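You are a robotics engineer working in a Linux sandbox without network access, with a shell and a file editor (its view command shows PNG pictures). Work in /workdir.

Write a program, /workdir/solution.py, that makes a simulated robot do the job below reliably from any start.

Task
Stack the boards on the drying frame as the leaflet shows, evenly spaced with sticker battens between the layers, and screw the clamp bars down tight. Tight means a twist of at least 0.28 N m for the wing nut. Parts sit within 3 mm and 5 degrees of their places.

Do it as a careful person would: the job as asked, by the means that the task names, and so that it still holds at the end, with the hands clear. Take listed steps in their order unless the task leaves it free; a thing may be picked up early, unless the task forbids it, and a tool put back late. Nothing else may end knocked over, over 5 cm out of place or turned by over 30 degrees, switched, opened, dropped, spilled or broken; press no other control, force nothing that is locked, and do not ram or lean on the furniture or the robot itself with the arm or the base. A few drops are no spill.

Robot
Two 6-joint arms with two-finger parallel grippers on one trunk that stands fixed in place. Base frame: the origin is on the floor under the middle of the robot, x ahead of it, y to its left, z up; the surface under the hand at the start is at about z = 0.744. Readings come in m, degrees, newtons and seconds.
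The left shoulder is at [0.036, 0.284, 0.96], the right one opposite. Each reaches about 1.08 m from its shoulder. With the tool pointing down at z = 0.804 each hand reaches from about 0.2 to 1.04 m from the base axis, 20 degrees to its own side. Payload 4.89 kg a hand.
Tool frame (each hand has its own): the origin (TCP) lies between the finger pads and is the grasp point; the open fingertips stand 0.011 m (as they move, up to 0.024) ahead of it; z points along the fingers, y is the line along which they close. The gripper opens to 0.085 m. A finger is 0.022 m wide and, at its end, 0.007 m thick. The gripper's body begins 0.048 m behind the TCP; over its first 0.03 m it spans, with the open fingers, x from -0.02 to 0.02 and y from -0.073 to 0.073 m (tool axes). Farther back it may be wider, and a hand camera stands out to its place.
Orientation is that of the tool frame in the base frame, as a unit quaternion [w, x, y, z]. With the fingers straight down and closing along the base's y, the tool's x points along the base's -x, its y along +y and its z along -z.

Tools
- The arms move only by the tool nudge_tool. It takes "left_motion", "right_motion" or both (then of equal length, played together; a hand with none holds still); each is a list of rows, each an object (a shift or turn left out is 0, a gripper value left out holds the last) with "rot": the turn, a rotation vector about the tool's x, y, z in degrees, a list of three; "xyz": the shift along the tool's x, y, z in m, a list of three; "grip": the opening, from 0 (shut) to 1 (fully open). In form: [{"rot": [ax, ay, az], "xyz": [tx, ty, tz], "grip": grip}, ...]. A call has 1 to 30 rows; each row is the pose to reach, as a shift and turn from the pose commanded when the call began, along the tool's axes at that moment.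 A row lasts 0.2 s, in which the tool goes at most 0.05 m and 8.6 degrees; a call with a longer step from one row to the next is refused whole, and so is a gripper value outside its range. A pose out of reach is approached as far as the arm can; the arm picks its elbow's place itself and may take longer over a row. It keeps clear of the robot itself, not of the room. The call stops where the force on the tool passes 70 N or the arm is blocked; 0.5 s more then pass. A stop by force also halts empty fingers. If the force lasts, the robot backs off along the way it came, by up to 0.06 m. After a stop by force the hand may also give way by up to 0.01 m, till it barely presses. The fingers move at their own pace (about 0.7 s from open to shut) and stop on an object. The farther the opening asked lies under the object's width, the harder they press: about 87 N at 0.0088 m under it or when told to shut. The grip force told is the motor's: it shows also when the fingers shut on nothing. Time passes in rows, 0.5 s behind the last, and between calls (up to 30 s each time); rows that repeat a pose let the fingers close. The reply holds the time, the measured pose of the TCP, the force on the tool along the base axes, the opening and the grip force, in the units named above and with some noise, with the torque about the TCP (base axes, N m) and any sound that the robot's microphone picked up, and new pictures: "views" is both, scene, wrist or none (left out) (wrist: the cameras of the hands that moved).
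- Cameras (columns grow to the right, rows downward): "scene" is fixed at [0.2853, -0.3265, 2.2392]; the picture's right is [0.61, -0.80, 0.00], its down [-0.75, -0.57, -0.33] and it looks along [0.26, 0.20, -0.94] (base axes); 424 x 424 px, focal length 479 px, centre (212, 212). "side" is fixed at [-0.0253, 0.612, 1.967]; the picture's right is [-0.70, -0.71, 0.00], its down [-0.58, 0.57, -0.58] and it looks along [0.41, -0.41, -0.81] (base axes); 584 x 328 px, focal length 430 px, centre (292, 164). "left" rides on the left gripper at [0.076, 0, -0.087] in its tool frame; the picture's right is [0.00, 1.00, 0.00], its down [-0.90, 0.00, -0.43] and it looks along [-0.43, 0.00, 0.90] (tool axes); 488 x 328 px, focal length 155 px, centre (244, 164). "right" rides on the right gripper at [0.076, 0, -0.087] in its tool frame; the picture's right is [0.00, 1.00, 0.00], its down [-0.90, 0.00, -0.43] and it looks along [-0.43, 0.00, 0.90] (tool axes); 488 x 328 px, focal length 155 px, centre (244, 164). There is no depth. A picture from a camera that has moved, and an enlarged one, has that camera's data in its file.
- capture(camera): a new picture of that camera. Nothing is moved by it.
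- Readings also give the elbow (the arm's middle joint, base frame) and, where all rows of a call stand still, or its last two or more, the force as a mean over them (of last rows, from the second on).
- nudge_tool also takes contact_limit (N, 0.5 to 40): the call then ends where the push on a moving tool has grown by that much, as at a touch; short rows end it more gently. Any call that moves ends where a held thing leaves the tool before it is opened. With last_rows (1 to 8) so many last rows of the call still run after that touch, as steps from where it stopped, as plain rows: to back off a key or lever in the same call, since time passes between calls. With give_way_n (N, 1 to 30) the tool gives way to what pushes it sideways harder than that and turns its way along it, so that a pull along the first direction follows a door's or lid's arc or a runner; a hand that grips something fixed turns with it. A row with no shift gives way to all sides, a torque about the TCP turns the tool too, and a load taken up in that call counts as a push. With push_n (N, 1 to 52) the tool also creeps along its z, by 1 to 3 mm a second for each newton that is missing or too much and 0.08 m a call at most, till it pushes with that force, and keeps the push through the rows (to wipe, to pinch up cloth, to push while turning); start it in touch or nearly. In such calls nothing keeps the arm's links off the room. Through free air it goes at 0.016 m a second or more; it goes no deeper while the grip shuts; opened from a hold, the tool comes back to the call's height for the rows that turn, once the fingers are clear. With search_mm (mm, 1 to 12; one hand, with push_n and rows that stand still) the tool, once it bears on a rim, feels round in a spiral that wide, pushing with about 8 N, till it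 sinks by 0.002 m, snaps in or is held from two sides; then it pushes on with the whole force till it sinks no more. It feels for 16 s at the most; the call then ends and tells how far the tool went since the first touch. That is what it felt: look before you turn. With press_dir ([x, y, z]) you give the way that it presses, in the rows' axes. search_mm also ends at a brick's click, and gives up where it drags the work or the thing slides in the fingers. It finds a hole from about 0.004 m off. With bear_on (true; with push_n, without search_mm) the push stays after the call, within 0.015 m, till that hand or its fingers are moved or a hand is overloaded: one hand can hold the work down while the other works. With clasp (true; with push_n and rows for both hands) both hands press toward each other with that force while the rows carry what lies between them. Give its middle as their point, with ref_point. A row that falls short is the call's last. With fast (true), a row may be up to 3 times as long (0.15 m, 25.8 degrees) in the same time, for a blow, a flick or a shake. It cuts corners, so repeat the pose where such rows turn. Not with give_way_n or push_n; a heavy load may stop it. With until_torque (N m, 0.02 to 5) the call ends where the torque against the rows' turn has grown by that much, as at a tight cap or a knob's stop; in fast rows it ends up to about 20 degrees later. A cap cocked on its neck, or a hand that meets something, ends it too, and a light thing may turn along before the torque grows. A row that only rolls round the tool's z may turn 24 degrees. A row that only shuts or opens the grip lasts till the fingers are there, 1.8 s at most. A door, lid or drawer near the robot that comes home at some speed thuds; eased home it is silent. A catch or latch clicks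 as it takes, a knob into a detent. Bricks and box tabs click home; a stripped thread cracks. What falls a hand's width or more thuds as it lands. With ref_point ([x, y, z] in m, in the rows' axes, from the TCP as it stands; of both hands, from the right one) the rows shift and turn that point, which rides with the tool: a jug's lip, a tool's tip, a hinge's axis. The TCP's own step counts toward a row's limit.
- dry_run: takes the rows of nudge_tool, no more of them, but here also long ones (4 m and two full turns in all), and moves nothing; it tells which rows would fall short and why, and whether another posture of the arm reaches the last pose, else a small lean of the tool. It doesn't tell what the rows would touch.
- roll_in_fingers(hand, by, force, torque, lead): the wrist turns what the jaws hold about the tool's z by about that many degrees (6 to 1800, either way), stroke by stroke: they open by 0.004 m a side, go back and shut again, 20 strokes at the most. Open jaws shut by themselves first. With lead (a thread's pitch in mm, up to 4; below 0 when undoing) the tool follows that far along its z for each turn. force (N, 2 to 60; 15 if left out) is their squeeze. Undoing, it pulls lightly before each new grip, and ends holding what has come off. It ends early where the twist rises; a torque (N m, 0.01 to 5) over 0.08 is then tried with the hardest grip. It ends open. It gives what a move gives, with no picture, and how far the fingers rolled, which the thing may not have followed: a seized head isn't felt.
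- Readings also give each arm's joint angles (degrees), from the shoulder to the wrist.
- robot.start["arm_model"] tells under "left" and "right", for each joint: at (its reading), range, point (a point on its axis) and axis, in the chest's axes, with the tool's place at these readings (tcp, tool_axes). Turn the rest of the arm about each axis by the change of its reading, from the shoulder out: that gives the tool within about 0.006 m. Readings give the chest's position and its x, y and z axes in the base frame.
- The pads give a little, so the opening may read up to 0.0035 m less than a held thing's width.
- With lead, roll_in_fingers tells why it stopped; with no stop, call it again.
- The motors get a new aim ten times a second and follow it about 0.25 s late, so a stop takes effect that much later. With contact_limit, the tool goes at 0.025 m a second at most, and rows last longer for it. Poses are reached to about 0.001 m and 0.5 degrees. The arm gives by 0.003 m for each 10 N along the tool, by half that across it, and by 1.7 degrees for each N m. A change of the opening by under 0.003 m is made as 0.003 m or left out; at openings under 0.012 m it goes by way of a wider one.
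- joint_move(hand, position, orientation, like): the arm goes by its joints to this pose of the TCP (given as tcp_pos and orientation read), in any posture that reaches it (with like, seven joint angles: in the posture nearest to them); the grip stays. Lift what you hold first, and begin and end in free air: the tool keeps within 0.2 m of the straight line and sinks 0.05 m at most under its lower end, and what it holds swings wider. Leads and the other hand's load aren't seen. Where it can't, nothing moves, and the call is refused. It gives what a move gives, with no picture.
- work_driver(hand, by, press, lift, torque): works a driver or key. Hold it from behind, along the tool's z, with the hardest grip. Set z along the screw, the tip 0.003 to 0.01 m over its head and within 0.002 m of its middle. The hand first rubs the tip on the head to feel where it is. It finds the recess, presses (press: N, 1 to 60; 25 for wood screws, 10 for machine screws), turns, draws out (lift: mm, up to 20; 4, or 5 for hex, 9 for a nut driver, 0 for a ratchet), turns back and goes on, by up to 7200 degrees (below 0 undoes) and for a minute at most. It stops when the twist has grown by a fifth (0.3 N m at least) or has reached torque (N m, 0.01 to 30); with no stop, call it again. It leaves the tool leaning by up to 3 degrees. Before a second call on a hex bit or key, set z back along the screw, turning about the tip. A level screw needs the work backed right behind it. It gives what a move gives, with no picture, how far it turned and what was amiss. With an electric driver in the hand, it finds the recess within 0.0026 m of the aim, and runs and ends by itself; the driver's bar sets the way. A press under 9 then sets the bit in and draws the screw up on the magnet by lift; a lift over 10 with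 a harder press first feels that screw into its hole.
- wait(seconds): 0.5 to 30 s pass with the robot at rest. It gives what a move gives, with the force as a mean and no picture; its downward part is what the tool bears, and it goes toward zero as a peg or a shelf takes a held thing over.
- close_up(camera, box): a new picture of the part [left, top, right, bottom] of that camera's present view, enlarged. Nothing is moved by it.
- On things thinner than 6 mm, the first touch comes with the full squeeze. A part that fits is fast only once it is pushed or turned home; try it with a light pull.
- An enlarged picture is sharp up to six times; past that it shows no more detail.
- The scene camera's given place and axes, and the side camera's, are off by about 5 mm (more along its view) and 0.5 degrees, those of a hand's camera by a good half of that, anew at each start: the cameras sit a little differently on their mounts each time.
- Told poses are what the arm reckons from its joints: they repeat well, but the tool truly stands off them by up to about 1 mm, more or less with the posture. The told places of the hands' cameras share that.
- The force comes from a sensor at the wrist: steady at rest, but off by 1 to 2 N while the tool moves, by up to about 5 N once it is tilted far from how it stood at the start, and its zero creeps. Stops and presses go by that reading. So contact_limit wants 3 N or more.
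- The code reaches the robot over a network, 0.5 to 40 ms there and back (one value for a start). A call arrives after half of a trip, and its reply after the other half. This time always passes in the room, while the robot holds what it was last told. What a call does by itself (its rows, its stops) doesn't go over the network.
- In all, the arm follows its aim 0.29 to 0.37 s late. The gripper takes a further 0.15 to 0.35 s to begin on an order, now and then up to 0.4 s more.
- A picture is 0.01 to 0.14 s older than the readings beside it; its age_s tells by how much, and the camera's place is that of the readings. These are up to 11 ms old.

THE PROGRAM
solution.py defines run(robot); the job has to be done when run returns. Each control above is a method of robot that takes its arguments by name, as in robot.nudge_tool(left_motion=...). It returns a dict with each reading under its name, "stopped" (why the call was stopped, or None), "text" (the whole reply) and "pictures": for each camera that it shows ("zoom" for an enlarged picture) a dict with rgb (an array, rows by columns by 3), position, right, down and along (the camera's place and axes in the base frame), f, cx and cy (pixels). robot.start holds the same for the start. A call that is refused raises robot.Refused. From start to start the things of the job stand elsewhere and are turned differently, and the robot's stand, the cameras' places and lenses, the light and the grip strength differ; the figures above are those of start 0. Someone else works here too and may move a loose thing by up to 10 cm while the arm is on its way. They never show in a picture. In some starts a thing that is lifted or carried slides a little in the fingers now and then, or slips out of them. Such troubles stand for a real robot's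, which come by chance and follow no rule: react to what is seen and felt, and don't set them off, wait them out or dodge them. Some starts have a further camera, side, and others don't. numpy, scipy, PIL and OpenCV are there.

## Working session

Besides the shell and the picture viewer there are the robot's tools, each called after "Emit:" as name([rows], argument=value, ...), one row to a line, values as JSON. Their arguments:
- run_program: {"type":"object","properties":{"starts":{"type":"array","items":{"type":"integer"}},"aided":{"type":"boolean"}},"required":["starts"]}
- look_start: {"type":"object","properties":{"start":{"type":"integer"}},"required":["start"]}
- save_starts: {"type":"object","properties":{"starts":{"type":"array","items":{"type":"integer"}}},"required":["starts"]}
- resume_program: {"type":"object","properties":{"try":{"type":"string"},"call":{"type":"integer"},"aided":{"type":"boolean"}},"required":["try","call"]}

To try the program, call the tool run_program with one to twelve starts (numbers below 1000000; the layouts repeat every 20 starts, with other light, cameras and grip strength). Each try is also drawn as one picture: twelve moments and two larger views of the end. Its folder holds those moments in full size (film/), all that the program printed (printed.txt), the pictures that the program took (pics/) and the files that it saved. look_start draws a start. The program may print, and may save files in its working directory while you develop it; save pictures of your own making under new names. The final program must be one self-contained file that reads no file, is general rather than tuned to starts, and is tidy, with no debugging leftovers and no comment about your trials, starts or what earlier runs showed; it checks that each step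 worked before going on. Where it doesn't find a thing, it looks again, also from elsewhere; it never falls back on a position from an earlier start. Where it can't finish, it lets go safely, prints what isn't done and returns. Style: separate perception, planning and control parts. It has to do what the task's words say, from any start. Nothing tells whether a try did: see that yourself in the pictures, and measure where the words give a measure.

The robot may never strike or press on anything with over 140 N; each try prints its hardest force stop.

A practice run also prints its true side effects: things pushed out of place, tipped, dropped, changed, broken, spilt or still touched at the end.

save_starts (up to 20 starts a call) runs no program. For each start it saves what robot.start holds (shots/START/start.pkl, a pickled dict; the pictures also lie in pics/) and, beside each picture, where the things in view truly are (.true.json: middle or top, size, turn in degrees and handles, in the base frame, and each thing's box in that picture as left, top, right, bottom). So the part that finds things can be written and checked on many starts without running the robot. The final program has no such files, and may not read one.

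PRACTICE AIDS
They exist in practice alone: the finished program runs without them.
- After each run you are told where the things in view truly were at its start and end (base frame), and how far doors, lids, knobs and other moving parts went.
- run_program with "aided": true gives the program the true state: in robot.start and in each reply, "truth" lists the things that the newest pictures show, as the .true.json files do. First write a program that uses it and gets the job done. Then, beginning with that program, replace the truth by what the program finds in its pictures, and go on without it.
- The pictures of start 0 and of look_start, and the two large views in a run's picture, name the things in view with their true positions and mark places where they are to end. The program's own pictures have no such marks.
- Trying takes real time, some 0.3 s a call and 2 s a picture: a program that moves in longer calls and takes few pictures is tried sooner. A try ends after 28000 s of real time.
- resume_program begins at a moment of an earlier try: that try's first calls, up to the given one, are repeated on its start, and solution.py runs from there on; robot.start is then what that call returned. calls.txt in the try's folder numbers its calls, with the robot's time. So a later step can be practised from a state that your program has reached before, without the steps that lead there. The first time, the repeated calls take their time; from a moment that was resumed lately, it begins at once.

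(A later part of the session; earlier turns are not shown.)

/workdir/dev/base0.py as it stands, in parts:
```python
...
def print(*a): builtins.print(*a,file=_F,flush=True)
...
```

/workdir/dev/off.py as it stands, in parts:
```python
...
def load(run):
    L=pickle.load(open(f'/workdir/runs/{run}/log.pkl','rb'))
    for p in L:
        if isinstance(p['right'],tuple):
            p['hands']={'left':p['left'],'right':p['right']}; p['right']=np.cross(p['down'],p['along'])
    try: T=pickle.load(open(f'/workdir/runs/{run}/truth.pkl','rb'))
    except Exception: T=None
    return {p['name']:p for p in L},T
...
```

```bash
cd /workdir; ls; ls -d */0* | tail -30; for d in $(ls -d */0[12]*_start*); do f=$d/out.txt; [ -f $f ] && { echo == $d; grep -E "  nut \[|  grasp|put down|SETBACK|SLOT 1[5-8]" $f | awk '/SLOT 15/{p=1} p' | cut -c1-170 | head -30; }; done 2>/dev/null | tail -150
```

```text
dev
pics
runs
shots
solution.py
src
start0
tmp
runs/007_start2
runs/010_start21
runs/010_start24
runs/010_start26
runs/010_start27
runs/010_start28
runs/010_start30
runs/010_start31
runs/010_start33
runs/010_start34
runs/010_start35
runs/010_start39
runs/010_start53
runs/011_start2
runs/012_start2
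runs/013_start2
runs/014_start2
runs/015_start2
runs/016_start2
runs/017_start2
runs/018_start2
runs/019_start2
runs/020_start2
runs/021_start2
runs/022_start2
runs/023_start0
runs/023_start1
runs/023_start4
runs/023_start5
shots/0
[0 0s] SLOT 15 wing nut
[3 724s]   nut [0.8, 0.61] True [ 0.4508 -0.0177  0.7396] 0.97 [0.1 0.1 0. ]mm [0.   0.   0.13]deg
[5 724s]   grasp 0.01 right [0.     0.     0.0302] [-0.  0. -1.] 0.055799999999999995 room 0.0122 roll 30
[53 831s] SLOT 16 wing nut
[57 835s]   nut [0.85, 0.85] False [ 0.5568 -0.2163  0.7486] 0.97 [ 0.  -0.3  0.1]mm [-1.03  0.    3.18]deg
[58 835s]   grasp 12.28 right [-0.0177  0.0005  0.0093] [ 0.0621  0.3363 -0.9397] 0.055799999999999995 room 0.0086 roll -79
[67 849s]   put down [ 0.5565 -0.3074  0.7486] [ 0.1786  0.3028 -0.9362] -69
[78 870s]   nut [0.78, 0.71] False [ 0.5597 -0.309   0.7486] 0.92 [ 0.1  0.2 -0.1]mm [-0.03  0.01  0.26]deg
[80 870s]   grasp 9.1 right [-0.0144  0.0051  0.0153] [ 0. -0. -1.] 0.055799999999999995 room 0.025 roll 120
[87 886s] SETBACK the fingers did not close on the wing nut [ 0.5678 -0.295   0.7661]
[87 886s] SLOT 16 wing nut
[91 890s]   nut [0.79, 0.72] False [ 0.5607 -0.3097  0.7486] 0.97 [0.  0.1 0. ]mm [ 0.19 -0.07  0.88]deg
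[93 890s]   grasp 10.55 right [-0.0143  0.0052  0.0153] [ 0. -0. -1.] 0.055799999999999995 room 0.025 roll 120
[100 902s] SETBACK the fingers did not close on the wing nut [ 0.5688 -0.2962  0.766 ]
[100 902s] SLOT 16 wing nut
[104 906s]   nut [0.83, 0.58] False [ 0.4838 -0.2027  0.7486] 1.0 [ 0.   0.  -0.2]mm [-0.13  0.    2.33]deg
[106 906s]   grasp 8.42 right [-0.0175  0.0008  0.0261] [ 0.1435 -0.5553 -0.8192] 0.055799999999999995 room 0.0024 roll 109
[114 918s]   put down [ 0.5146 -0.3525  0.7396] [ 0.3607  0.6026 -0.7119] 84
[127 938s]   nut [0.72, 0.64] True [ 0.5141 -0.3531  0.7396] 0.98 [0.2 0.  0. ]mm [ 0.    0.   -0.02]deg
[128 938s]   grasp 0.04 right [0.     0.     0.0302] [ 0. -0. -1.] 0.055799999999999995 room 0.025 roll 112
[152 982s] SETBACK the wing nut has turned in the fingers [ 0.5318 -0.1604  1.0493]
[153 982s]   put down [ 0.6506 -0.311   0.7396] [ 0.0629  0.0391 -0.9973] -33
[159 991s] SLOT 16 wing nut
[163 995s]   nut [0.77, 0.61] True [ 0.6517 -0.3093  0.7396] 0.99 [0.1 0.1 0. ]mm [ 0.    0.   -0.07]deg
[165 995s]   grasp 0.0 right [0.     0.     0.0302] [-0.  0. -1.] 0.055799999999999995 room 0.025 roll -32
[191 1037s] SETBACK the wing nut has turned in the fingers [ 0.5306 -0.1597  1.0494]
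[192 1037s]   put down [ 0.6493 -0.3106  0.7396] [ 0.0702  0.0053 -0.9975] -2
[198 1046s] SLOT 16 wing nut
[202 1050s]   nut [0.83, 0.75] True [ 0.6495 -0.309   0.7396] 0.98 [-0.  0.  0.]mm [ 0.    0.   -0.22]deg
[203 1050s]   grasp 0.01 right [0.     0.     0.0302] [ 0.  0. -1.] 0.055799999999999995 room 0.025 roll -1
== runs/018_start2
== runs/019_start2
== runs/020_start2
== runs/021_start2
[0 0s] SLOT 15 wing nut
[3 724s]   nut [0.79, 0.62] True [ 0.4507 -0.0177  0.7396] 1.0 [ 0.2 -0.   0. ]mm [ 0.   0.  -0.1]deg
[5 724s]   grasp 0.0 right [ 0.     -0.      0.0302] [-0.  0. -1.] 0.055799999999999995 room 0.0122 roll 30
[49 826s] SLOT 16 wing nut
[53 830s]   nut [0.84, 0.81] False [ 0.5565 -0.2163  0.7486] 0.97 [ 0.1 -0.6 -0.1]mm [-2.43 -0.08  8.78]deg
[54 830s]   grasp 12.01 right [-0.0176  0.0008  0.0093] [ 0.0603  0.3367 -0.9397] 0.055799999999999995 room 0.0084 roll -80
[61 839s]   put down [ 0.5564 -0.3078  0.7486] [ 0.1805  0.2914 -0.9394] -68
[72 860s]   nut [0.84, 0.71] False [ 0.557  -0.3069  0.7486] 0.99 [-0.  0.  0.]mm [-0.09  0.    1.1 ]deg
[73 860s]   grasp 9.1 right [-0.0152  0.0002  0.0153] [ 0. -0. -1.] 0.055799999999999995 room 0.0163 roll 120
[80 874s]   put down [ 0.5576 -0.3069  0.7396] [ 0.4556  0.7375 -0.4985] 93
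[91 890s]   nut [0.71, 0.59] True [ 0.5568 -0.308   0.7396] 0.99 [ 0.1 -0.1  0. ]mm [ 0.    0.   -0.01]deg
[92 890s]   grasp 0.04 right [0.     0.     0.0302] [ 0. -0. -1.] 0.055799999999999995 room 0.025 roll 119
[135 991s] SLOT 17 wing nut
[139 994s]   nut [0.87] False [ 0.484  -0.2027  0.7486] 0.95 [ 0.  -0.  -0.1]mm [-0.11  0.    2.55]deg
[141 994s]   grasp 8.67 right [-0.0175  0.0005  0.0261] [ 0.1439 -0.5552 -0.8192] 0.055799999999999995 room 0.0024 roll 109
[148 1004s]   put down [ 0.5142 -0.293   0.7396] [ 0.018   0.7009 -0.713 ] 59
[159 1021s]   nut [0.64] True [ 0.5144 -0.2928  0.7396] 1.0 [ 0.1 -0.1  0. ]mm [ 0.    0.   -0.18]deg
[160 1021s]   grasp 0.04 right [0.     0.     0.0302] [ 0. -0. -1.] 0.055799999999999995 room 0.025 roll 90
[205 1126s] SLOT 18 wing nut
[210 1141s]   nut [0.81] False [0.4478 0.0405 0.7486] 0.99 [-0. -0.  0.]mm [ 0.78 -0.02  2.38]deg
[211 1141s]   grasp 8.23 left [-0.0176  0.0009  0.0213] [-0.0326 -0.3405 -0.9397] 0.055799999999999995 room 0.0185 roll 76
[218 1152s]   put down [0.5376 0.2506 0.7396] [ 0.41    0.6622 -0.6272] 98
[229 1169s]   nut [0.62] True [0.5367 0.2511 0.7396] 0.98 [-0.1 -0.2  0. ]mm [0.   0.   0.41]deg
[230 1169s]   grasp 0.01 left [0.     0.     0.0302] [ 0. -0. -1.] 0.055799999999999995 room 0.025 roll 116
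== runs/022_start2
== runs/023_start0
[461 698s] SLOT 15 wing nut
[464 701s]   nut [0.88, 0.87, 0.86] False [ 0.4752 -0.1172  0.7526] 0.99 [-0.   0.3 -0. ]mm [ 0.85 -0.    3.07]deg
[465 701s]   grasp 8.23 right [-0.0177  0.0005  0.0213] [ 0.2243 -0.2582 -0.9397] 0.055799999999999995 room 0.0212 roll 81
[472 711s]   put down [ 0.5349 -0.327   0.7436] [ 0.4739 -0.6205 -0.6249] -120
[484 731s]   nut [0.61] True [ 0.5344 -0.3267  0.7436] 0.99 [ 0.1 -0.2  0. ]mm [0.   0.   0.05]deg
[486 731s]   grasp 0.0 right [0.     0.     0.0302] [-0. -0. -1.] 0.055799999999999995 room 0.025 roll -131
[537 836s] SLOT 16 wing nut
[541 840s]   nut [0.88] False [ 0.4896 -0.1732  0.7526] 1.0 [-0.   0.   0.1]mm [ 0.15 -0.    1.54]deg
[542 840s]   grasp 8.2 right [-0.0177  0.0004  0.0213] [ 0.3331  0.0777 -0.9397] 0.055799999999999995 room 0.025 roll 1
[549 851s]   put down [ 0.5499 -0.3244  0.7436] [-0.7756 -0.0873 -0.6251] -5
[560 867s]   nut [0.65] True [ 0.5506 -0.3239  0.7436] 0.97 [0.  0.1 0. ]mm [0.   0.   0.06]deg
[561 867s]   grasp 0.01 right [0.     0.     0.0302] [-0.  0. -1.] 0.055799999999999995 room 0.025 roll -11
[614 979s] SLOT 17 wing nut
[619 992s]   nut [0.79, 0.79] False [ 0.4467 -0.0386  0.7526] 0.98 [ 0.  -0.  -0.1]mm [ 0.32  0.02 -2.05]deg
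[621 992s]   grasp 9.48 left [-0.0152 -0.0011  0.0153] [-0. -0. -1.] 0.055799999999999995 room 0.0163 roll -158
[630 1010s]   put down [0.4476 0.2007 0.7436] [ 0.0918 -0.8622 -0.4981] -62
[641 1026s]   nut [0.58] True [0.4482 0.2024 0.7436] 0.98 [-0.  -0.2  0. ]mm [ 0.    0.   -0.09]deg
[643 1026s]   grasp 0.04 left [0.     0.     0.0302] [-0. -0. -1.] 0.055799999999999995 room 0.025 roll -108
[687 1125s] SLOT 18 wing nut
[691 1130s]   nut [0.88] False [0.4197 0.0759 0.7526] 0.99 [-0.  -0.2  0. ]mm [-0.39  0.01  1.13]deg
[692 1130s]   grasp 11.04 left [-0.0152  0.0004  0.0153] [-0.  0. -1.] 0.055799999999999995 room 0.0204 roll -31
[699 1140s]   put down [0.4492 0.2254 0.7526] [ 0.0084 -0.0087 -0.9999] -14
[710 1157s]   nut [0.79] False [0.4504 0.2271 0.7526] 0.92 [ 0.1  1.1 -0.2]mm [  2.73  -0.   -10.29]deg
[711 1157s]   grasp 8.59 left [-0.0176 -0.0016  0.0213] [-0.3374 -0.0562 -0.9397] 0.055799999999999995 room 0.025 roll 167
[716 1170s] SETBACK the fingers did not close on the wing nut [0.4715 0.2321 0.7694]
[716 1170s] SLOT 18 wing nut
[720 1178s]   nut [0.79] False [0.4474 0.2293 0.7526] 0.9 [0.1 1.  0. ]mm [ 2.42 -0.1  -5.34]deg
[721 1178s]   grasp 8.6 left [-0.0177 -0.0001  0.0213] [-0.3379 -0.0527 -0.9397] 0.055799999999999995 room 0.025 roll 167
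[723 1185s] SETBACK the wing nut is no longer where it was [0.4682 0.2338 0.8106]
[723 1185s] SLOT 18 wing nut
== runs/023_start1
== runs/023_start4
[445 701s] SLOT 15 wing nut
[448 704s]   nut [0.8, 0.76, 0.65] False [0.5079 0.0143 0.7431] 0.99 [-0.  -0.1  0. ]mm [-0.06  0.    1.35]deg
[449 704s]   grasp 8.8 right [-0.0176  0.0013  0.0213] [ 0.1018 -0.3265 -0.9397] 0.055799999999999995 room 0.025 roll 115
[457 720s]   put down [ 0.5077 -0.2555  0.7341] [ 0.2076  0.7537 -0.6236] 77
[468 738s]   nut [0.72, 0.59] True [ 0.5075 -0.2572  0.7341] 1.0 [0.2 0.  0. ]mm [ 0.   0.  -0.3]deg
[469 738s]   grasp 0.04 right [0.     0.     0.0302] [ 0. -0. -1.] 0.055799999999999995 room 0.0162 roll 109
[512 846s] SLOT 16 wing nut
[516 851s]   nut [0.74, 0.68] True [ 0.4891 -0.0453  0.7341] 0.99 [-0.2  0.   0. ]mm [0.   0.   0.04]deg
[517 851s]   grasp 0.08 right [0.     0.     0.0302] [ 0.  0. -1.] 0.055799999999999995 room 0.01 roll 62
[562 958s] SLOT 17 wing nut
[566 961s]   nut [0.82] False [ 0.4191 -0.1673  0.7431] 1.0 [0.1 0.5 0.1]mm [ 1.68 -0.15 -6.38]deg
[567 961s]   grasp 11.23 right [-0.0152  0.0005  0.0153] [-0.  0. -1.] 0.055799999999999995 room 0.025 roll -5
[574 973s]   put down [ 0.4786 -0.2577  0.7431] [ 0.0094 -0.     -1.    ] -11
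[585 989s]   nut [0.8] False [ 0.48   -0.2614  0.7431] 0.95 [-0.   0.  -0.1]mm [-0.22  0.    4.91]deg
[586 989s]   grasp 11.02 right [-0.0152  0.001   0.0153] [-0.  0. -1.] 0.055799999999999995 room 0.025 roll -8
[591 998s] SETBACK the fingers did not close on the wing nut [ 0.4951 -0.2586  0.7581]
[591 998s] SLOT 17 wing nut
[595 1002s]   nut [0.81] False [ 0.4821 -0.2588  0.7431] 0.92 [ 0.  -0.4 -0.2]mm [-1.07  0.01  4.66]deg
[596 1002s]   grasp 11.04 right [-0.0152  0.0008  0.0153] [-0.  0. -1.] 0.055799999999999995 room 0.025 roll 1
[601 1012s] SETBACK the fingers did not close on the wing nut [ 0.4974 -0.2584  0.7607]
[601 1012s] SLOT 17 wing nut
[607 1030s]   nut [0.79] False [0.4962 0.1057 0.7431] 0.98 [ 0.   0.1 -0.1]mm [ 0.11 -0.01  1.47]deg
[608 1030s]   grasp 8.1 left [-0.0176  0.0018  0.0213] [ 0.2893 -0.1824 -0.9397] 0.055799999999999995 room 0.025 roll 13
[615 1040s]   put down [0.5859 0.2864 0.7341] [-0.755   0.1993 -0.6248] 7
[626 1057s]   nut [0.81] True [0.5873 0.2858 0.7341] 1.0 [-0.1  0.   0. ]mm [0.   0.   0.07]deg
[627 1057s]   grasp 0.01 left [0.     0.     0.0302] [ 0.  0. -1.] 0.055799999999999995 room 0.025 roll 15
[671 1164s] SLOT 18 wing nut
== runs/023_start5
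[467 717s] SLOT 15 wing nut
[470 719s]   nut [0.87, 0.82, 0.8] False [ 0.4745 -0.0249  0.742 ] 0.99 [-0.  -0.1 -0.2]mm [-0.47  0.   -2.33]deg
[471 719s]   grasp 8.07 right [-0.0177 -0.0003  0.0213] [ 0.2912  0.1794 -0.9397] 0.055799999999999995 room 0.025 roll -2
[478 730s]   put down [0.4437 0.2151 0.733 ] [-0.7636 -0.1617 -0.6251] 19
[486 743s] SETBACK a pose was out of reach [0.4633 0.2179 0.7718]
[486 743s] SLOT 15 wing nut
[491 757s]   nut [0.76, 0.72] True [0.4445 0.2149 0.733 ] 0.99 [0.1 0.  0. ]mm [0.   0.   0.02]deg
[493 757s]   grasp 0.06 left [0.     0.     0.0302] [-0.  0. -1.] 0.055799999999999995 room 0.025 roll -22
[546 868s] SLOT 16 wing nut
[552 884s]   nut [0.85, 0.84] False [ 0.4817 -0.1835  0.742 ] 1.0 [0.  0.3 0.1]mm [ 1.23 -0.03 -5.26]deg
[554 884s]   grasp 12.04 right [-0.0177 -0.0004  0.0093] [ 0.34   -0.037  -0.9397] 0.055799999999999995 room 0.0041 roll 22
[561 894s]   put down [ 0.5408 -0.3028  0.742 ] [ 0.3173 -0.1105 -0.9419] 19
[572 911s]   nut [0.71] False [ 0.5409 -0.3051  0.742 ] 0.89 [ 0.1 -0.8  0.2]mm [-1.62 -0.12  4.84]deg
[573 911s]   grasp 8.59 right [-0.0177 -0.0005  0.0213] [-0.319   0.1233 -0.9397] 0.055799999999999995 room 0.025 roll -166
[578 925s] SETBACK the fingers did not close on the wing nut [ 0.561  -0.3133  0.7598]
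[578 925s] SLOT 16 wing nut
[582 933s]   nut [0.73] False [ 0.537  -0.3066  0.742 ] 0.95 [-0.   0.3  0. ]mm [ 0.85  0.03 -0.68]deg
[583 933s]   grasp 8.6 right [-0.0177 -0.0007  0.0213] [-0.323   0.1126 -0.9397] 0.055799999999999995 room 0.025 roll -167
[588 947s] SETBACK the fingers did not close on the wing nut [ 0.5581 -0.3135  0.7622]
[588 947s] SLOT 16 wing nut
[592 955s]   nut [0.8] False [ 0.4249 -0.2277  0.742 ] 0.98 [0.  0.3 0. ]mm [ 1.54 -0.11 -7.1 ]deg
[593 955s]   grasp 9.12 right [-0.0152  0.0002  0.0153] [-0. -0. -1.] 0.055799999999999995 room 0.025 roll -166
[601 970s]   put down [ 0.5451 -0.407   0.733 ] [-0.656  -0.573  -0.4913] -21
[613 991s]   nut [0.74, 0.73] True [ 0.5478 -0.3992  0.733 ] 1.0 [0.1 0.  0. ]mm [0.   0.   0.34]deg
[615 991s]   grasp 0.03 right [0.     0.     0.0302] [-0.  0. -1.] 0.055799999999999995 room 0.025 roll -62
[695 1124s] SLOT 17 wing nut
[700 1136s]   nut [0.87] False [0.4385 0.0663 0.742 ] 0.99 [0.  0.  0.1]mm [-0.08  0.    0.85]deg
[701 1136s]   grasp 14.89 left [-0.0175  0.0007  0.0261] [-0.0246 -0.5731 -0.8192] 0.048799999999999996 room -0.0034 roll 83
[708 1149s]   put down [0.4391 0.2156 0.733 ] [ 0.2223  0.6658 -0.7123] 69
[719 1170s]   nut [0.65] True [0.439  0.2154 0.733 ] 1.0 [-0. -0.  0.]mm [0.   0.   0.13]deg
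```

```bash
cd /workdir; cat dev/calls.py dev/pic.py; python3 dev/calls.py 023_start4 596 602; grep -n "tipped\|grasp" runs/023_start0/out.txt | tail -5; sed -n '/SLOT 18/,$p' runs/023_start0/out.txt | grep -v "stops so far" | cut -c1-200 | head -60
```

```text
#!/usr/bin/env python3
import sys,pickle,glob,numpy as np
np.set_printoptions(precision=4,suppress=True,linewidth=220)
run=glob.glob(f'/workdir/runs/{sys.argv[1]}')[0]; _,R=pickle.load(open(run+'/rec.pkl','rb'))
for i in range(int(sys.argv[2]),int(sys.argv[3])+1):
    n,k,r=R[i-1]
    if n!='nudge_tool' or isinstance(r,str): print(i,n,r if isinstance(r,str) else ''); continue
    h='left' if 'left_motion' in k else 'right'; rows=k[h+'_motion']
    print(i,h,len(rows),{a:np.round(b,4).tolist() for a,b in {**rows[0],**rows[-1]}.items()},{a:b for a,b in k.items() if 'motion' not in a and a!='ref_point'},'p',np.array(r[h+'_tcp_pos']),'F',r[h+'_contact_force'],'T',r[h+'_wrist_torque'],'gap',r[h+'_finger_gap'],r[h+'_gripper_force'],(r['stopped'] or '')[:30])
#!/usr/bin/env python3
# pic.py run cols width index...   (index = call count as in out.txt; the close_up at or before it)
import sys,pickle,glob,cv2,numpy as np
run=glob.glob(f'/workdir/runs/{sys.argv[1]}')[0]; cols,w=int(sys.argv[2]),int(sys.argv[3])
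_,R=pickle.load(open(run+'/rec.pkl','rb')); F=sorted(glob.glob(run+'/pics/*_zoom.png'),key=lambda f:int(f.split('/')[-1].split('_')[0]))
idx=[i+1 for i,r in enumerate(R) if r[0]=='close_up' and not isinstance(r[2],str)]
F=F[-len(idx):]; ims=[]
for a in sys.argv[4:]:
    ks=[k for k,i in enumerate(idx) if int(a.split('-')[0])<=i<=int(a.split('-')[1])] if '-' in a else [max(k for k,i in enumerate(idx) if i<=int(a))]
    for k in ks:
        im=cv2.imread(F[k]); im=cv2.resize(im,None,fx=w/im.shape[1],fy=w/im.shape[1],interpolation=cv2.INTER_CUBIC); cv2.putText(im,str(idx[k]),(2,14),0,0.5,(0,255,255)); ims.append(im)
h=max(i.shape[0] for i in ims); out=np.zeros((h*-(-len(ims)//cols),w*cols,3),np.uint8)
for n,i in enumerate(ims): out[n//cols*h:n//cols*h+i.shape[0],n%cols*w:n%cols*w+i.shape[1]]=i
cv2.imwrite('/workdir/tmp/a.png',out)
596 dry_run 
597 right 8 {'xyz': [0.0102, 0.0231, 0.1648], 'rot': [-0.0452, -0.0242, 8.8599], 'grip': 0.6565} {} p [ 0.4964 -0.2582  0.7981] F [-1.0, -0.1, 1.0] T [0.01, -0.15, 0.01] gap 0.0563 0.0 
598 close_up 
599 right 13 {'xyz': [-0.0007, -0.0001, 0.0398], 'rot': [-0.0452, -0.0241, 0.0005]} {'contact_limit': 5.0} p [ 0.4972 -0.258   0.7584] F [-0.6, -0.6, 1.2] T [0.08, -0.11, 0.01] gap 0.0563 0.0 
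600 right 1 {'grip': 0.3976} {} p [ 0.4975 -0.2583  0.7606] F [-1.3, -1.6, 6.1] T [-0.06, -0.11, 0.0] gap 0.0343 1.3 
601 right 1 {'grip': 0.5624} {} p [ 0.4974 -0.2584  0.7607] F [-0.7, -0.6, 0.6] T [0.07, -0.12, 0.0] gap 0.0484 0.0 
602 right 24 {'xyz': [0.2262, -0.5304, -0.3917], 'rot': [0.0, -0.0, 3.0906]} {} p [ 0.2998 -0.7996  1.1502] F [-0.8, 0.2, 0.4] T [-0.03, -0.13, -0.01] gap 0.0484 0.1 
314:[643 1026s]   grasp 0.04 left [0.     0.     0.0302] [-0. -0. -1.] 0.055799999999999995 room 0.025 roll -108
340:[692 1130s]   grasp 11.04 left [-0.0152  0.0004  0.0153] [-0.  0. -1.] 0.055799999999999995 room 0.0204 roll -31
348:[711 1157s]   grasp 8.59 left [-0.0176 -0.0016  0.0213] [-0.3374 -0.0562 -0.9397] 0.055799999999999995 room 0.025 roll 167
353:[721 1178s]   grasp 8.6 left [-0.0177 -0.0001  0.0213] [-0.3379 -0.0527 -0.9397] 0.055799999999999995 room 0.025 roll 167
358:[728 1193s]   grasp 9.08 left [-0.0152 -0.0002  0.0153] [ 0. -0. -1.] 0.055799999999999995 room 0.025 roll 164
[687 1125s] SLOT 18 wing nut
[691 1130s]   nut [0.88] False [0.4197 0.0759 0.7526] 0.99 [-0.  -0.2  0. ]mm [-0.39  0.01  1.13]deg
[692 1130s]   grasp 11.04 left [-0.0152  0.0004  0.0153] [-0.  0. -1.] 0.055799999999999995 room 0.0204 roll -31
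[694 1133s]   still there 0.96 0.98 [-0.4 -0.   0.1]mm [0. 0. 0.]deg
[698 1140s]   load 0.94 0.94 [-1.3 -0.4 -0.1]mm [ 0.13  0.3  -0.66]deg gap 0.0422
[699 1140s]   put down [0.4492 0.2254 0.7526] [ 0.0084 -0.0087 -0.9999] -14
[702 1147s]   load 0.96 1.0 [ 0.2  0.  -0.1]mm [ 0.29 -0.15 -0.68]deg gap 0.0422
[704 1150s]     ~ stopped in row 7 (left hand): touch
[704 1150s]   down 0.001 [-0.7 -0.2  0.7]
[710 1157s]   nut [0.79] False [0.4504 0.2271 0.7526] 0.92 [ 0.1  1.1 -0.2]mm [  2.73  -0.   -10.29]deg
[711 1157s]   grasp 8.59 left [-0.0176 -0.0016  0.0213] [-0.3374 -0.0562 -0.9397] 0.055799999999999995 room 0.025 roll 167
[713 1164s]   still there 0.51 0.61 [-0.7  0.   0.8]mm [0. 0. 0.]deg
[716 1170s] SETBACK the fingers did not close on the wing nut [0.4715 0.2321 0.7694]
[716 1170s] SLOT 18 wing nut
[720 1178s]   nut [0.79] False [0.4474 0.2293 0.7526] 0.9 [0.1 1.  0. ]mm [ 2.42 -0.1  -5.34]deg
[721 1178s]   grasp 8.6 left [-0.0177 -0.0001  0.0213] [-0.3379 -0.0527 -0.9397] 0.055799999999999995 room 0.025 roll 167
[723 1185s]   still there 0.45 0.57 [-0.5 -0.2  0.7]mm [0. 0. 0.]deg
[723 1185s] SETBACK the wing nut is no longer where it was [0.4682 0.2338 0.8106]
[723 1185s] SLOT 18 wing nut
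[727 1193s]   nut [0.83] False [0.4474 0.2292 0.7526] 0.93 [0.1 0.8 0.1]mm [ 2.24 -0.1  -6.7 ]deg
[728 1193s]   grasp 9.08 left [-0.0152 -0.0002  0.0153] [ 0. -0. -1.] 0.055799999999999995 room 0.025 roll 164
[730 1200s]   still there 0.48 0.53 [-0.3  0.4  0.1]mm [0. 0. 0.]deg
[733 1206s] SETBACK the fingers did not close on the wing nut [0.4625 0.2332 0.7702]
[733 1206s] SLOT 18 wing nut
[757 1260s] GIVEUP no wing nut was found that the fingers can get at
[758 1266s] END real 1055 cpu 52
```

```bash
cd /workdir; for s in 0 4 5; do echo == $s; sed -n '/SLOT 15/,$p' runs/023_start$s/out.txt | grep -E "SLOT|  load|  rod|over rod|on rod|tilt|started|pulled|  down" | cut -c1-170; done | head -190
```

```text
== 0
[461 698s] SLOT 15 wing nut
[471 711s]   load 0.95 0.97 [-0.8  0.2  0.4]mm [-0.3   0.   -2.29]deg gap 0.0422
[476 721s]   load 0.97 1.0 [ 0.4 -0.1  0.1]mm [ 0.13 -0.86  0.03]deg gap 0.0422
[478 724s]   down 0.001 [-0.1 -1.8  1. ]
[492 741s]   load 0.96 1.0 [-0.  -0.1  1. ]mm [ 0.06 -0.81  0.23]deg gap 0.0422
[495 746s]   load 1.0 1.0 [ 0.2 -0.1  0.2]mm [ 0.21 -0.29 -0.  ]deg gap 0.0422
[496 746s]   rod 0.9 [0.1 0.7 0. ]mm [0. 0. 0.]deg
[498 748s]   over rod [-0.4  0.3 -0.2] [ 0.1  0.1 -3.4]mm [ 0.23 -0.02  0.11]deg
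[500 752s]   on rod [0.2 0.  0.3] [-0.5  0.2  0.8]mm [ 0.23 -0.02  0.11]deg
[501 752s]   load 1.0 1.0 [-1.4  0.1 -0.1]mm [-0.12  3.84  0.04]deg gap 0.0422
[501 752s]   tilt [-2.9729  0.1023]
[504 755s]   load 0.98 1.0 [ 0.5  0.  -0.2]mm [0.04 0.01 0.14]deg gap 0.0422
[505 755s]   rod 0.96 [-0.2  0.   0. ]mm [0. 0. 0.]deg
[507 757s]   over rod [-0.2  0.6 -0.1] [ 0.6  0.  -3. ]mm [-0.12 -0.11  0.09]deg
[509 760s]   on rod [0.1 0.6 0. ] [0.4 0.1 1.9]mm [-0.12 -0.11  0.09]deg
[510 760s]   load 0.99 0.98 [ 0.7  0.1 -0.3]mm [ 0.13 -3.87 -0.02]deg gap 0.0422
[510 760s]   tilt [ 0.9692 -0.4468]
[511 767s]   started [-0.5 -0.2  4.4] [-0.04  0.03  0.04] [ 0.7711 -0.138   0.9305]
[512 769s]   pulled [-0.2  0.3 -8.3] [ 0.   -0.05 -0.01] [ 0.7712 -0.138   0.9305]
[537 836s] SLOT 16 wing nut
[548 851s]   load 0.94 0.96 [-0.8  0.6  0.2]mm [-0.21 -0.04 -1.11]deg gap 0.0422
[552 857s]   load 0.98 1.0 [ 0.2 -0.3 -0.3]mm [-0.   -0.55 -0.12]deg gap 0.0422
[554 860s]   down 0.0006 [-0.6  0.9  4. ]
[567 877s]   load 0.93 0.96 [-0.2 -0.4  1.5]mm [ 0.37 -0.33  0.17]deg gap 0.0422
[570 884s]   load 0.95 0.97 [ 0.4  0.  -0.3]mm [-0.46 -0.48 -0.2 ]deg gap 0.0422
[571 884s]   rod 0.9 [-0.1 -0.4  0. ]mm [0. 0. 0.]deg
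[573 887s]   over rod [ 0.   0.2 -0.5] [-0.2 -0.1 -2.8]mm [-0.33  0.25  0.07]deg
[575 890s]   on rod [ 0.   0.2 -0.2] [-0.4 -0.1  1.1]mm [-0.34  0.13  0.07]deg
[576 890s]   load 0.98 0.99 [-0.8 -0.  -0.5]mm [-0.36  3.35 -0.34]deg gap 0.0422
[576 890s]   tilt [-2.6743  0.085 ]
[579 892s]   load 0.97 0.97 [-0.2  0.3  0.6]mm [0.06 0.05 0.1 ]deg gap 0.0422
[580 892s]   rod 0.9 [-0.1  0.2  0. ]mm [0. 0. 0.]deg
[582 895s]   over rod [-0.4 -0.2 -0.3] [ 0.4 -0.  -3.1]mm [ 0.11 -0.12  0.07]deg
[584 898s]   on rod [ 0.2  0.6 -0.1] [0.4 0.3 1.8]mm [ 0.1  -0.24  0.07]deg
[585 898s]   load 0.98 0.99 [ 0.8 -0.3 -0.6]mm [ 0.69 -3.36  0.29]deg gap 0.0422
[585 898s]   tilt [ 1.0165 -0.2062]
[586 905s]   started [-2.3 -2.4  2.5] [0.08 0.01 0.04] [ 0.5622 -0.1606  0.9307]
[587 907s]   pulled [-2.1 -2.1 -7.3] [ 0.05 -0.12  0.  ] [ 0.5622 -0.1606  0.9307]
[614 979s] SLOT 17 wing nut
[628 1010s]   load 0.99 0.99 [-0.8  0.4  0. ]mm [-0.03 -0.41  4.43]deg gap 0.0422
[633 1016s]   load 0.93 0.9 [ 0.4 -0.3 -0. ]mm [ 0.32 -0.07  0.33]deg gap 0.0422
[635 1019s]   down 0.0009 [-0.5  2.7  1.1]
[649 1036s]   load 0.95 0.97 [-0.3 -0.3  1. ]mm [ 0.52 -0.61  0.01]deg gap 0.0422
[652 1041s]   load 0.99 0.97 [ 0.2  0.1 -0.6]mm [-0.22 -0.41 -0.12]deg gap 0.0422
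[653 1041s]   rod 0.95 [-0.2 -0.4  0. ]mm [0. 0. 0.]deg
[655 1043s]   over rod [-1.  -0.3 -0.1] [ 0.2 -0.6 -3. ]mm [-0.07  0.14  0.05]deg
[657 1047s]   on rod [-0.8 -0.5 -0.1] [ 0.  -0.2  2. ]mm [-0.11  0.04  0.05]deg
[658 1047s]   load 0.99 1.0 [-0.6 -0.3 -0.1]mm [-0.33  0.15  0.13]deg gap 0.0422
[658 1047s]   tilt [ 1.0166 -0.3838]
[659 1054s]   started [-0.8  0.   4.4] [ 0.02 -0.05  0.03] [0.7467 0.0807 0.9305]
[660 1055s]   pulled [-0.6 -0.6 -7.6] [ 0.06 -0.13 -0.02] [0.7467 0.0807 0.9305]
[687 1125s] SLOT 18 wing nut
[698 1140s]   load 0.94 0.94 [-1.3 -0.4 -0.1]mm [ 0.13  0.3  -0.66]deg gap 0.0422
[702 1147s]   load 0.96 1.0 [ 0.2  0.  -0.1]mm [ 0.29 -0.15 -0.68]deg gap 0.0422
[704 1150s]   down 0.001 [-0.7 -0.2  0.7]
[716 1170s] SLOT 18 wing nut
[723 1185s] SLOT 18 wing nut
[733 1206s] SLOT 18 wing nut
== 4
[445 701s] SLOT 15 wing nut
[456 720s]   load 0.93 0.88 [-1.1  0.2  0.2]mm [ 0.1   0.12 -4.37]deg gap 0.042
[460 727s]   load 1.0 1.0 [ 0.5 -0.1  0.2]mm [ 0.11 -0.89  0.06]deg gap 0.042
[462 730s]   down 0.0009 [0.9 3.1 2.9]
[475 748s]   load 0.96 0.98 [0.2 0.1 1. ]mm [-0.2   0.75 -0.01]deg gap 0.042
[479 759s]   load 0.99 1.0 [ 0.6 -0.  -0.1]mm [-0.08  0.09 -0.06]deg gap 0.042
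[480 759s]   rod 0.97 [0.  0.5 0. ]mm [0. 0. 0.]deg
[482 762s]   over rod [-1.1  0.1  0.6] [-0.2  0.2 -3.3]mm [-0.1   0.12  0.11]deg
[484 765s]   on rod [-0.3  0.2  1.5] [0.  0.1 2.1]mm [-0.1   0.12  0.11]deg
[485 765s]   load 0.99 0.99 [-0.1 -0.4 -0.1]mm [-0.18 -0.15  0.19]deg gap 0.042
[485 765s]   tilt [ 0.7725 -0.264 ]
[486 772s]   started [-1.5 -1.   5.4] [ 0.05 -0.11  0.03] [ 0.7636 -0.1666  0.9203]
[487 774s]   pulled [-0.6  0.  -4.3] [ 0.01 -0.13 -0.03] [ 0.7636 -0.1666  0.9203]
[512 846s] SLOT 16 wing nut
[523 862s]   load 0.99 1.0 [0.5 0.2 1.2]mm [-0.19  0.64  0.15]deg gap 0.042
[527 871s]   load 0.99 0.96 [-0.2 -0.2 -0.7]mm [ 0.26  0.27 -0.13]deg gap 0.042
[528 871s]   rod 0.94 [-0.4 -0.1  0. ]mm [0. 0. 0.]deg
[530 874s]   over rod [-0.3 -0.3  1.2] [-0.1  0.  -2.6]mm [-0.11  0.    0.16]deg
[532 877s]   on rod [-0.4 -0.5  1.6] [-0.3 -0.1  2.7]mm [-0.11  0.    0.16]deg
[533 877s]   load 1.0 1.0 [0.4 0.1 0.3]mm [-0.22  0.09 -0.22]deg gap 0.042
[533 877s]   tilt [ 0.9139 -0.1088]
[534 884s]   started [-0.8 -1.4  3.2] [ 0.1  -0.04  0.06] [ 0.5616 -0.1108  0.9204]
[535 885s]   pulled [ 0.1 -0.3 -8.2] [ 0.1  -0.05  0.  ] [ 0.5616 -0.1108  0.9205]
[562 958s] SLOT 17 wing nut
[573 973s]   load 0.94 0.94 [-1.6 -0.3 -0.5]mm [ 0.34  0.52 -1.89]deg gap 0.042
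[577 980s]   load 0.93 0.92 [0.7 0.4 0.2]mm [ 0.31 -0.43 -1.35]deg gap 0.042
[579 983s]   down 0.001 [-0.8 -0.8  0.7]
[591 998s] SLOT 17 wing nut
[601 1012s] SLOT 17 wing nut
[614 1040s]   load 0.96 0.95 [-0.4  0.4  0.9]mm [-0.36  0.02 -6.28]deg gap 0.042
[618 1046s]   load 1.0 1.0 [ 0.3 -0.2 -0.2]mm [ 0.07 -0.6   0.01]deg gap 0.042
[620 1050s]   down 0.0008 [2.4 1.5 6.1]
[633 1067s]   load 0.92 0.99 [0.1 0.2 1.2]mm [-0.51  0.59 -0.18]deg gap 0.042
[636 1074s]   load 0.98 0.99 [ 0.1  0.  -0.5]mm [-0.32 -0.03  0.07]deg gap 0.042
[637 1074s]   rod 0.93 [ 0.8 -0.2  0. ]mm [0. 0. 0.]deg
[639 1077s]   over rod [-0.2  0.1  0.2] [ 0.3  0.4 -3.2]mm [-0.    0.   -0.15]deg
[641 1080s]   on rod [1.4 0.4 1.9] [-0.1  0.   2.6]mm [ 0.11 -0.04 -0.15]deg
[642 1080s]   load 0.98 0.98 [0.2 0.2 0.1]mm [0.27 0.56 0.12]deg gap 0.042
[642 1080s]   tilt [ 1.0472 -0.4405]
[643 1087s]   started [-2.9  2.4  4.3] [0.05 0.05 0.02] [0.8224 0.0465 0.9205]
[644 1089s]   pulled [-1.7  1.7 -2.7] [0.06 0.01 0.01] [0.8225 0.0465 0.9206]
[671 1164s] SLOT 18 wing nut
== 5
[467 717s] SLOT 15 wing nut
[477 730s]   load 0.93 0.98 [-1.6 -0.4  0.7]mm [0.3  0.16 0.26]deg gap 0.0421
[481 736s]   load 0.98 1.0 [ 0.2 -0.1  0.3]mm [-0.37 -0.72  0.15]deg gap 0.0421
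[484 740s]   down 0.0024 [ 2.9 -4.3  0.7]
[486 743s] SLOT 15 wing nut
[499 767s]   load 0.97 1.0 [-0.5  0.7  0.8]mm [-0.12 -0.39 -0.09]deg gap 0.0421
[502 774s]   load 0.98 1.0 [ 0.3 -0.5  0.2]mm [ 0.37 -0.25  0.2 ]deg gap 0.0421
[503 774s]   rod 0.92 [-0.6  0.1  0. ]mm [0. 0. 0.]deg
[505 776s]   over rod [-0.1  0.3 -0.5] [ 0.2 -0.4 -3.5]mm [-0.1   0.05 -0.07]deg
[507 780s]   on rod [-0.3  0.1  0.1] [-0.2  0.   0.9]mm [-0.1   0.05 -0.07]deg
[508 780s]   load 1.0 1.0 [-1.  -0.  -0.3]mm [-0.04  3.7   0.09]deg gap 0.0421
[508 780s]   tilt [-3.0123 -0.0609]
[511 783s]   load 0.99 0.98 [ 0.2 -0.2  0.1]mm [-0.14 -0.04 -0.08]deg gap 0.0421
[512 783s]   rod 0.96 [ 0.1 -0.1  0. ]mm [0. 0. 0.]deg
[514 785s]   over rod [-0.6  0.  -0.1] [ 0.7  0.  -2.5]mm [-0.1   0.05 -0.06]deg
[516 788s]   on rod [-0.3  0.3  0.7] [ 0.4 -0.   1.9]mm [-0.1   0.05 -0.06]deg
[517 788s]   load 0.99 1.0 [ 0.7  0.1 -0. ]mm [-0.02 -3.9  -0.1 ]deg gap 0.0421
[517 788s]   tilt [0.9237 0.0905]
[518 795s]   started [-0.4  0.4  4.8] [-0.02 -0.02  0.04] [ 0.7559 -0.1031  0.9194]
[519 797s]   pulled [-0.7  0.2 -5.5] [-0.02 -0.1  -0.01] [ 0.7559 -0.1031  0.9194]
[546 868s] SLOT 16 wing nut
[560 894s]   load 0.9 1.0 [-1.3  0.1 -1.1]mm [-0.22 -0.09  1.4 ]deg gap 0.0421
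[564 901s]   load 0.98 1.0 [ 0.2 -0.4  0.6]mm [-0.6   0.16  0.53]deg gap 0.0421
[566 905s]   down 0.0012 [-1.7  0.9  2.5]
[578 925s] SLOT 16 wing nut
[588 947s] SLOT 16 wing nut
[600 970s]   load 0.96 0.97 [-1.8  0.3  0. ]mm [-0.59  0.39 -0.32]deg gap 0.0421
[604 978s]   load 1.0 1.0 [-0.  -1.   0.2]mm [ 0.21 -1.05  0.13]deg gap 0.0421
[607 983s]   down 0.0014 [ 2.6 -5.2  4.5]
[621 1000s]   load 0.98 1.0 [-0.8  0.7  1.9]mm [ 0.24 -0.52  0.23]deg gap 0.0421
[624 1007s]   load 0.99 1.0 [ 0.6 -0.8 -0.1]mm [-0.03 -0.65  0.27]deg gap 0.0421
[625 1007s]   rod 0.98 [-0.2  0.3  0. ]mm [0. 0. 0.]deg
[627 1010s]   over rod [-0.7  0.2 -0.7] [ 0.8  0.2 -3.1]mm [ 0.    0.11 -0.16]deg
[629 1013s]   on rod [-0.7 -0.3  0.1] [0.2 0.1 0.5]mm [-0.    0.   -0.16]deg
[630 1013s]   load 0.99 0.99 [-1.5 -0.1  0.2]mm [-0.1   3.66 -0.17]deg gap 0.0421
[630 1013s]   tilt [-2.4346 -0.1927]
[633 1015s]   load 0.99 1.0 [ 0.4 -0.  -0.3]mm [-0.06 -0.07 -0.08]deg gap 0.0421
[634 1015s]   rod 0.93 [-0.  -0.1  0. ]mm [0. 0. 0.]deg
[636 1018s]   over rod [-0.6 -0.6  0.1] [-0.3  0.2 -3.4]mm [0.   0.11 0.29]deg
[638 1021s]   on rod [-0.6  0.1  0.1] [-0.2  0.3  0.2]mm [-0.    0.    0.29]deg
[639 1021s]   load 0.99 1.0 [-0.7  0.  -0.2]mm [0.01 1.37 0.26]deg gap 0.0421
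[639 1021s]   tilt [-3.7328 -0.1667]
[642 1023s]   load 0.99 0.99 [ 0.3 -0.   0.3]mm [-0.06 -0.21 -0.29]deg gap 0.0421
[643 1023s]   rod 0.94 [0.2 0.  0. ]mm [0. 0. 0.]deg
[645 1026s]   over rod [-0.8  0.1  0.5] [-0.6 -0.  -3.5]mm [-0.    0.   -0.14]deg
[647 1029s]   on rod [-0.4 -0.1  0.7] [ 0.   0.  -0.4]mm [-0.    0.   -0.14]deg
[648 1029s]   load 1.0 1.0 [-0.3  0.3 -0. ]mm [0.08 1.83 0.23]deg gap 0.0421
[648 1029s]   tilt [-5.3545 -0.1486]
[651 1031s]   load 1.0 1.0 [-0.6 -0.2 -0.2]mm [-0.31  0.2  -0.13]deg gap 0.0421
[652 1031s]   rod 1.0 [-0.3 -0.2  0. ]mm [0. 0. 0.]deg
[654 1034s]   over rod [-0.5  0.2  0.2] [-0.   0.2 -3.3]mm [0.   0.11 0.29]deg
[656 1037s]   on rod [-0.2  0.1  0.1] [0.1 0.  0.2]mm [-0.    0.    0.29]deg
[657 1037s]   load 1.0 1.0 [0.5 0.1 0. ]mm [ 0.25 -1.55 -0.12]deg gap 0.0421
[657 1037s]   tilt [-4.0101 -0.1198]
[660 1040s]   load 0.99 1.0 [ 0.5 -0.2  0.1]mm [-0.03 -0.11 -0.09]deg gap 0.0421
[661 1040s]   rod 0.88 [0.3 0.6 0. ]mm [0. 0. 0.]deg
[663 1042s]   over rod [-0.6 -0.5  0.4] [ 0.3 -0.2 -3.5]mm [-0.    0.   -0.13]deg
[665 1045s]   on rod [-0.2 -0.1  0.2] [0.5 0.1 1. ]mm [-0.    0.   -0.13]deg
[666 1045s]   load 0.98 1.0 [ 0.8  0.2 -0.4]mm [-0.14 -5.17  0.1 ]deg gap 0.0421
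[666 1045s]   tilt [1.2606 0.085 ]
[667 1052s]   started [-1.6 -0.4  5.8] [-0.02 -0.09  0.01] [ 0.5499 -0.1445  0.9197]
[668 1054s]   pulled [-0.3  0.2 -8.4] [ 0.03 -0.12 -0.03] [ 0.5499 -0.1445  0.9198]
[695 1124s] SLOT 17 wing nut
[707 1149s]   load 0.98 0.97 [ 0.1 -0.1 -0.1]mm [-0.13 -0.29 -1.9 ]deg gap 0.0421
[711 1160s]   load 0.98 1.0 [-0.1  0.4 -0.5]mm [ 0.24 -0.03 -0.06]deg gap 0.0421
[713 1163s]   down 0.0007 [-1.5  1.7  3.8]
[726 1180s]   load 0.98 1.0 [-0.1  0.1  0.7]mm [ 0.2   0.96 -0.08]deg gap 0.0421
[730 1191s]   load 1.0 1.0 [-0.7  0.1  0.2]mm [0.06 0.16 0.07]deg gap 0.0421
[731 1191s]   rod 0.95 [-0.1 -0.5  0. ]mm [0. 0. 0.]deg
[733 1193s]   over rod [ 0.   0.3 -0.3] [ 0.3 -0.2 -2.8]mm [-0.11  0.03  0.04]deg
[735 1197s]   on rod [-0.1 -0.1  0.4] [0.3 0.1 1.8]mm [-0.11  0.03  0.04]deg
[736 1197s]   load 1.0 1.0 [ 0.  -0.2  0. ]mm [-0.11  0.14  0.09]deg gap 0.0421
[736 1197s]   tilt [1.2286 0.0409]
[737 1203s]   started [ 0.5 -3.4  4.4] [-0.08  0.06  0.04] [0.712  0.1128 0.9203]
[738 1205s]   pulled [ 1.9 -4.  -3.1] [-0.06 -0.03  0.  ] [0.712  0.1128 0.9203]
[765 1276s] SLOT 18 wing nut
[778 1311s] SLOT 18 wing nut
```

```bash
cd /workdir; python3 - <<'E'
import pickle,numpy as np
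S,R=pickle.load(open('runs/023_start5/rec.pkl','rb'))
m=S['arm_model']['right']
for k in m: print(k,np.round(m[k],3).tolist())
for i in range(477,487):
    n,k,r=R[i]
    print(i+1,n,r.get('right_joint angles'),r.get('right_tcp_pos'),[l for l in r['text'].split('\n') if not l.startswith(('left_','right_','chest','clock'))])
E
cat dev/off.py; cat dev/t6.py
```

```text
at [6.79, 8.49, 0.0, 102.84, 111.32, 90.0, 6.79]
range [[-170.0, 170.0], [-95.0, 112.0], [0.0, 0.0], [2.0, 164.0], [-66.0, 273.0], [-170.0, 170.0], [-175.0, 175.0]]
point [[0.06, -0.42, 0.0], [0.044, -0.283, 0.0], [0.044, -0.283, 0.0], [0.122, -0.406, 0.42], [0.484, -0.362, 0.278], [0.469, -0.236, 0.278], [0.568, -0.224, 0.178]]
axis [[0.0, 0.0, 1.0], [-0.118, 0.993, 0.0], [0.0, 0.0, 0.0], [-0.118, 0.993, 0.0], [0.118, -0.993, 0.0], [-0.993, -0.118, 0.0], [0.0, 0.0, -1.0]]
import glob,pickle,time,sys
_src=''.join(open(f).read() for f in sorted(glob.glob('/workdir/src/*.py')))
open('/workdir/tmp/all_src.py','w').write(_src)
exec(compile(_src,'/workdir/tmp/all_src.py','exec'))
np.set_printoptions(precision=3, suppress=True, linewidth=200)
RUNS=[f'010_start{s}' for s in (21,24,26,27,28,30,31,33,34,35,39,53)]
def load(run):
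    L=pickle.load(open(f'/workdir/runs/{run}/log.pkl','rb'))
    for p in L:
        if isinstance(p['right'],tuple):
            p['hands']={'left':p['left'],'right':p['right']}; p['right']=np.cross(p['down'],p['along'])
    try: T=pickle.load(open(f'/workdir/runs/{run}/truth.pkl','rb'))
    except Exception: T=None
    return {p['name']:p for p in L},T
def mkview(p,corr=np.eye(4)):
    sc=[]
    if p['cam'] in('left','right'):
        t,R,g=p['hands'][p['cam']]; sc=[Body(jaws_shape(round(g,3)),make_pose(t,R))]
    return View(p,corr,sc)
def draw(v,bodies,k=2,col=(0,0,255)):
    im=cv2.resize(np.clip(v.image,0,255).astype(np.uint8),None,fx=k,fy=k,interpolation=cv2.INTER_CUBIC)[:,:,::-1].copy()
    for b in bodies:
        idx=b.shape.edges_seen_from(apply(inverse(b.pose),v.eye)); P=apply(b.pose,b.shape.points[idx]); P=P[v.shows(P,[o for o in bodies if o is not b])]
        for u in (v.project(P)+0.5)*k-0.5: cv2.circle(im,(int(u[0]*16),int(u[1]*16)),10,col,-1,cv2.LINE_AA,4)
    return im
def sheet(ims,cols,name='/workdir/tmp/a.png'):
    h=max(i.shape[0] for i in ims); w=max(i.shape[1] for i in ims)
    out=np.zeros((h*-(-len(ims)//cols),w*cols,3),np.uint8)
    for n,i in enumerate(ims): out[n//cols*h:n//cols*h+i.shape[0],n%cols*w:n%cols*w+i.shape[1]]=i
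    cv2.imwrite(name,out)
try: CAL=pickle.load(open('/workdir/tmp/cal.pkl','rb'))
except Exception: pass
KINDS={k.name:k for k in (DARK,ORANGE,PALE,BATTEN,BAR)}
def truebodies(T): return [part(KINDS[t['name']],shift(*t['centre'][:2],t['foot_top_z'][0])@turn(z=t['yaw'])) for t in T if t['name'] in KINDS]
def scenecorr(L,run):
    vs=[mkview(L[f'scene{i}']) for i in range(4)]; F=Body(FRAME,CAL[run,'right'][0])
    f=find_frame(vs,area_round(F.position,0.25),F.position[2])
    c=shift(*(vs[0].pose[:3,:3].T@(F.position-f.body.position)))
    return c@fit_edges([v.corrected(c) for v in vs],F,np.zeros(6),camera_freedom=freedom_of(0.002,0.003,0.7,0.03)).correction
import sys,time; sys.path.insert(0,'/workdir')
import solution as m, pickle
from solution import *
m._OUT=sys.stdout
start,R=pickle.load(open('/workdir/runs/013_start2/rec.pkl','rb'))
class Fake:
    start=R[484][2]
    def dry_run(s,**k): return {'text':'every row'}
job=m._resume_job(Fake())
for nut in [b for b in job.bench.loose if b.kind is NUT]:
    t=time.time(); print(nut.position,stands_upright(nut),heading(nut.pose[:,2]))
    arm,g=job.planner.grasp(nut,SLOTS[-4]); print(time.time()-t)
    if not g: continue
    keep=arm.pose,arm.aim
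    arm.pose=arm.aim=g.pose; arm.load=squared_up(nut.carried_by(inverse(g.pose))); arm.gap=g.width
    job.bench.forget(nut)
    rest,pose=job.planner.resting_place(arm); print('  rest',rest.position,stands_upright(rest),pose[:3,2],arm.reach.roll(pose),time.time()-t, angle_between(arm.load.carried_by(pose).pose[:3,2],UP))
    arm.pose,arm.aim=keep; arm.load=NoneTraceback (most recent call last):
  File "<stdin>", line 4, in <module>
    return _wrapfunc(a, 'round', decimals=decimals, out=out)
    return _wrapit(obj, method, *args, **kwds)
    result = getattr(arr, method)(*args, **kwds)
numpy._core._exceptions._UFuncOutputCastingError: Cannot cast ufunc 'multiply' output from dtype('float64') to dtype('bool') with casting rule 'same_kind'
```

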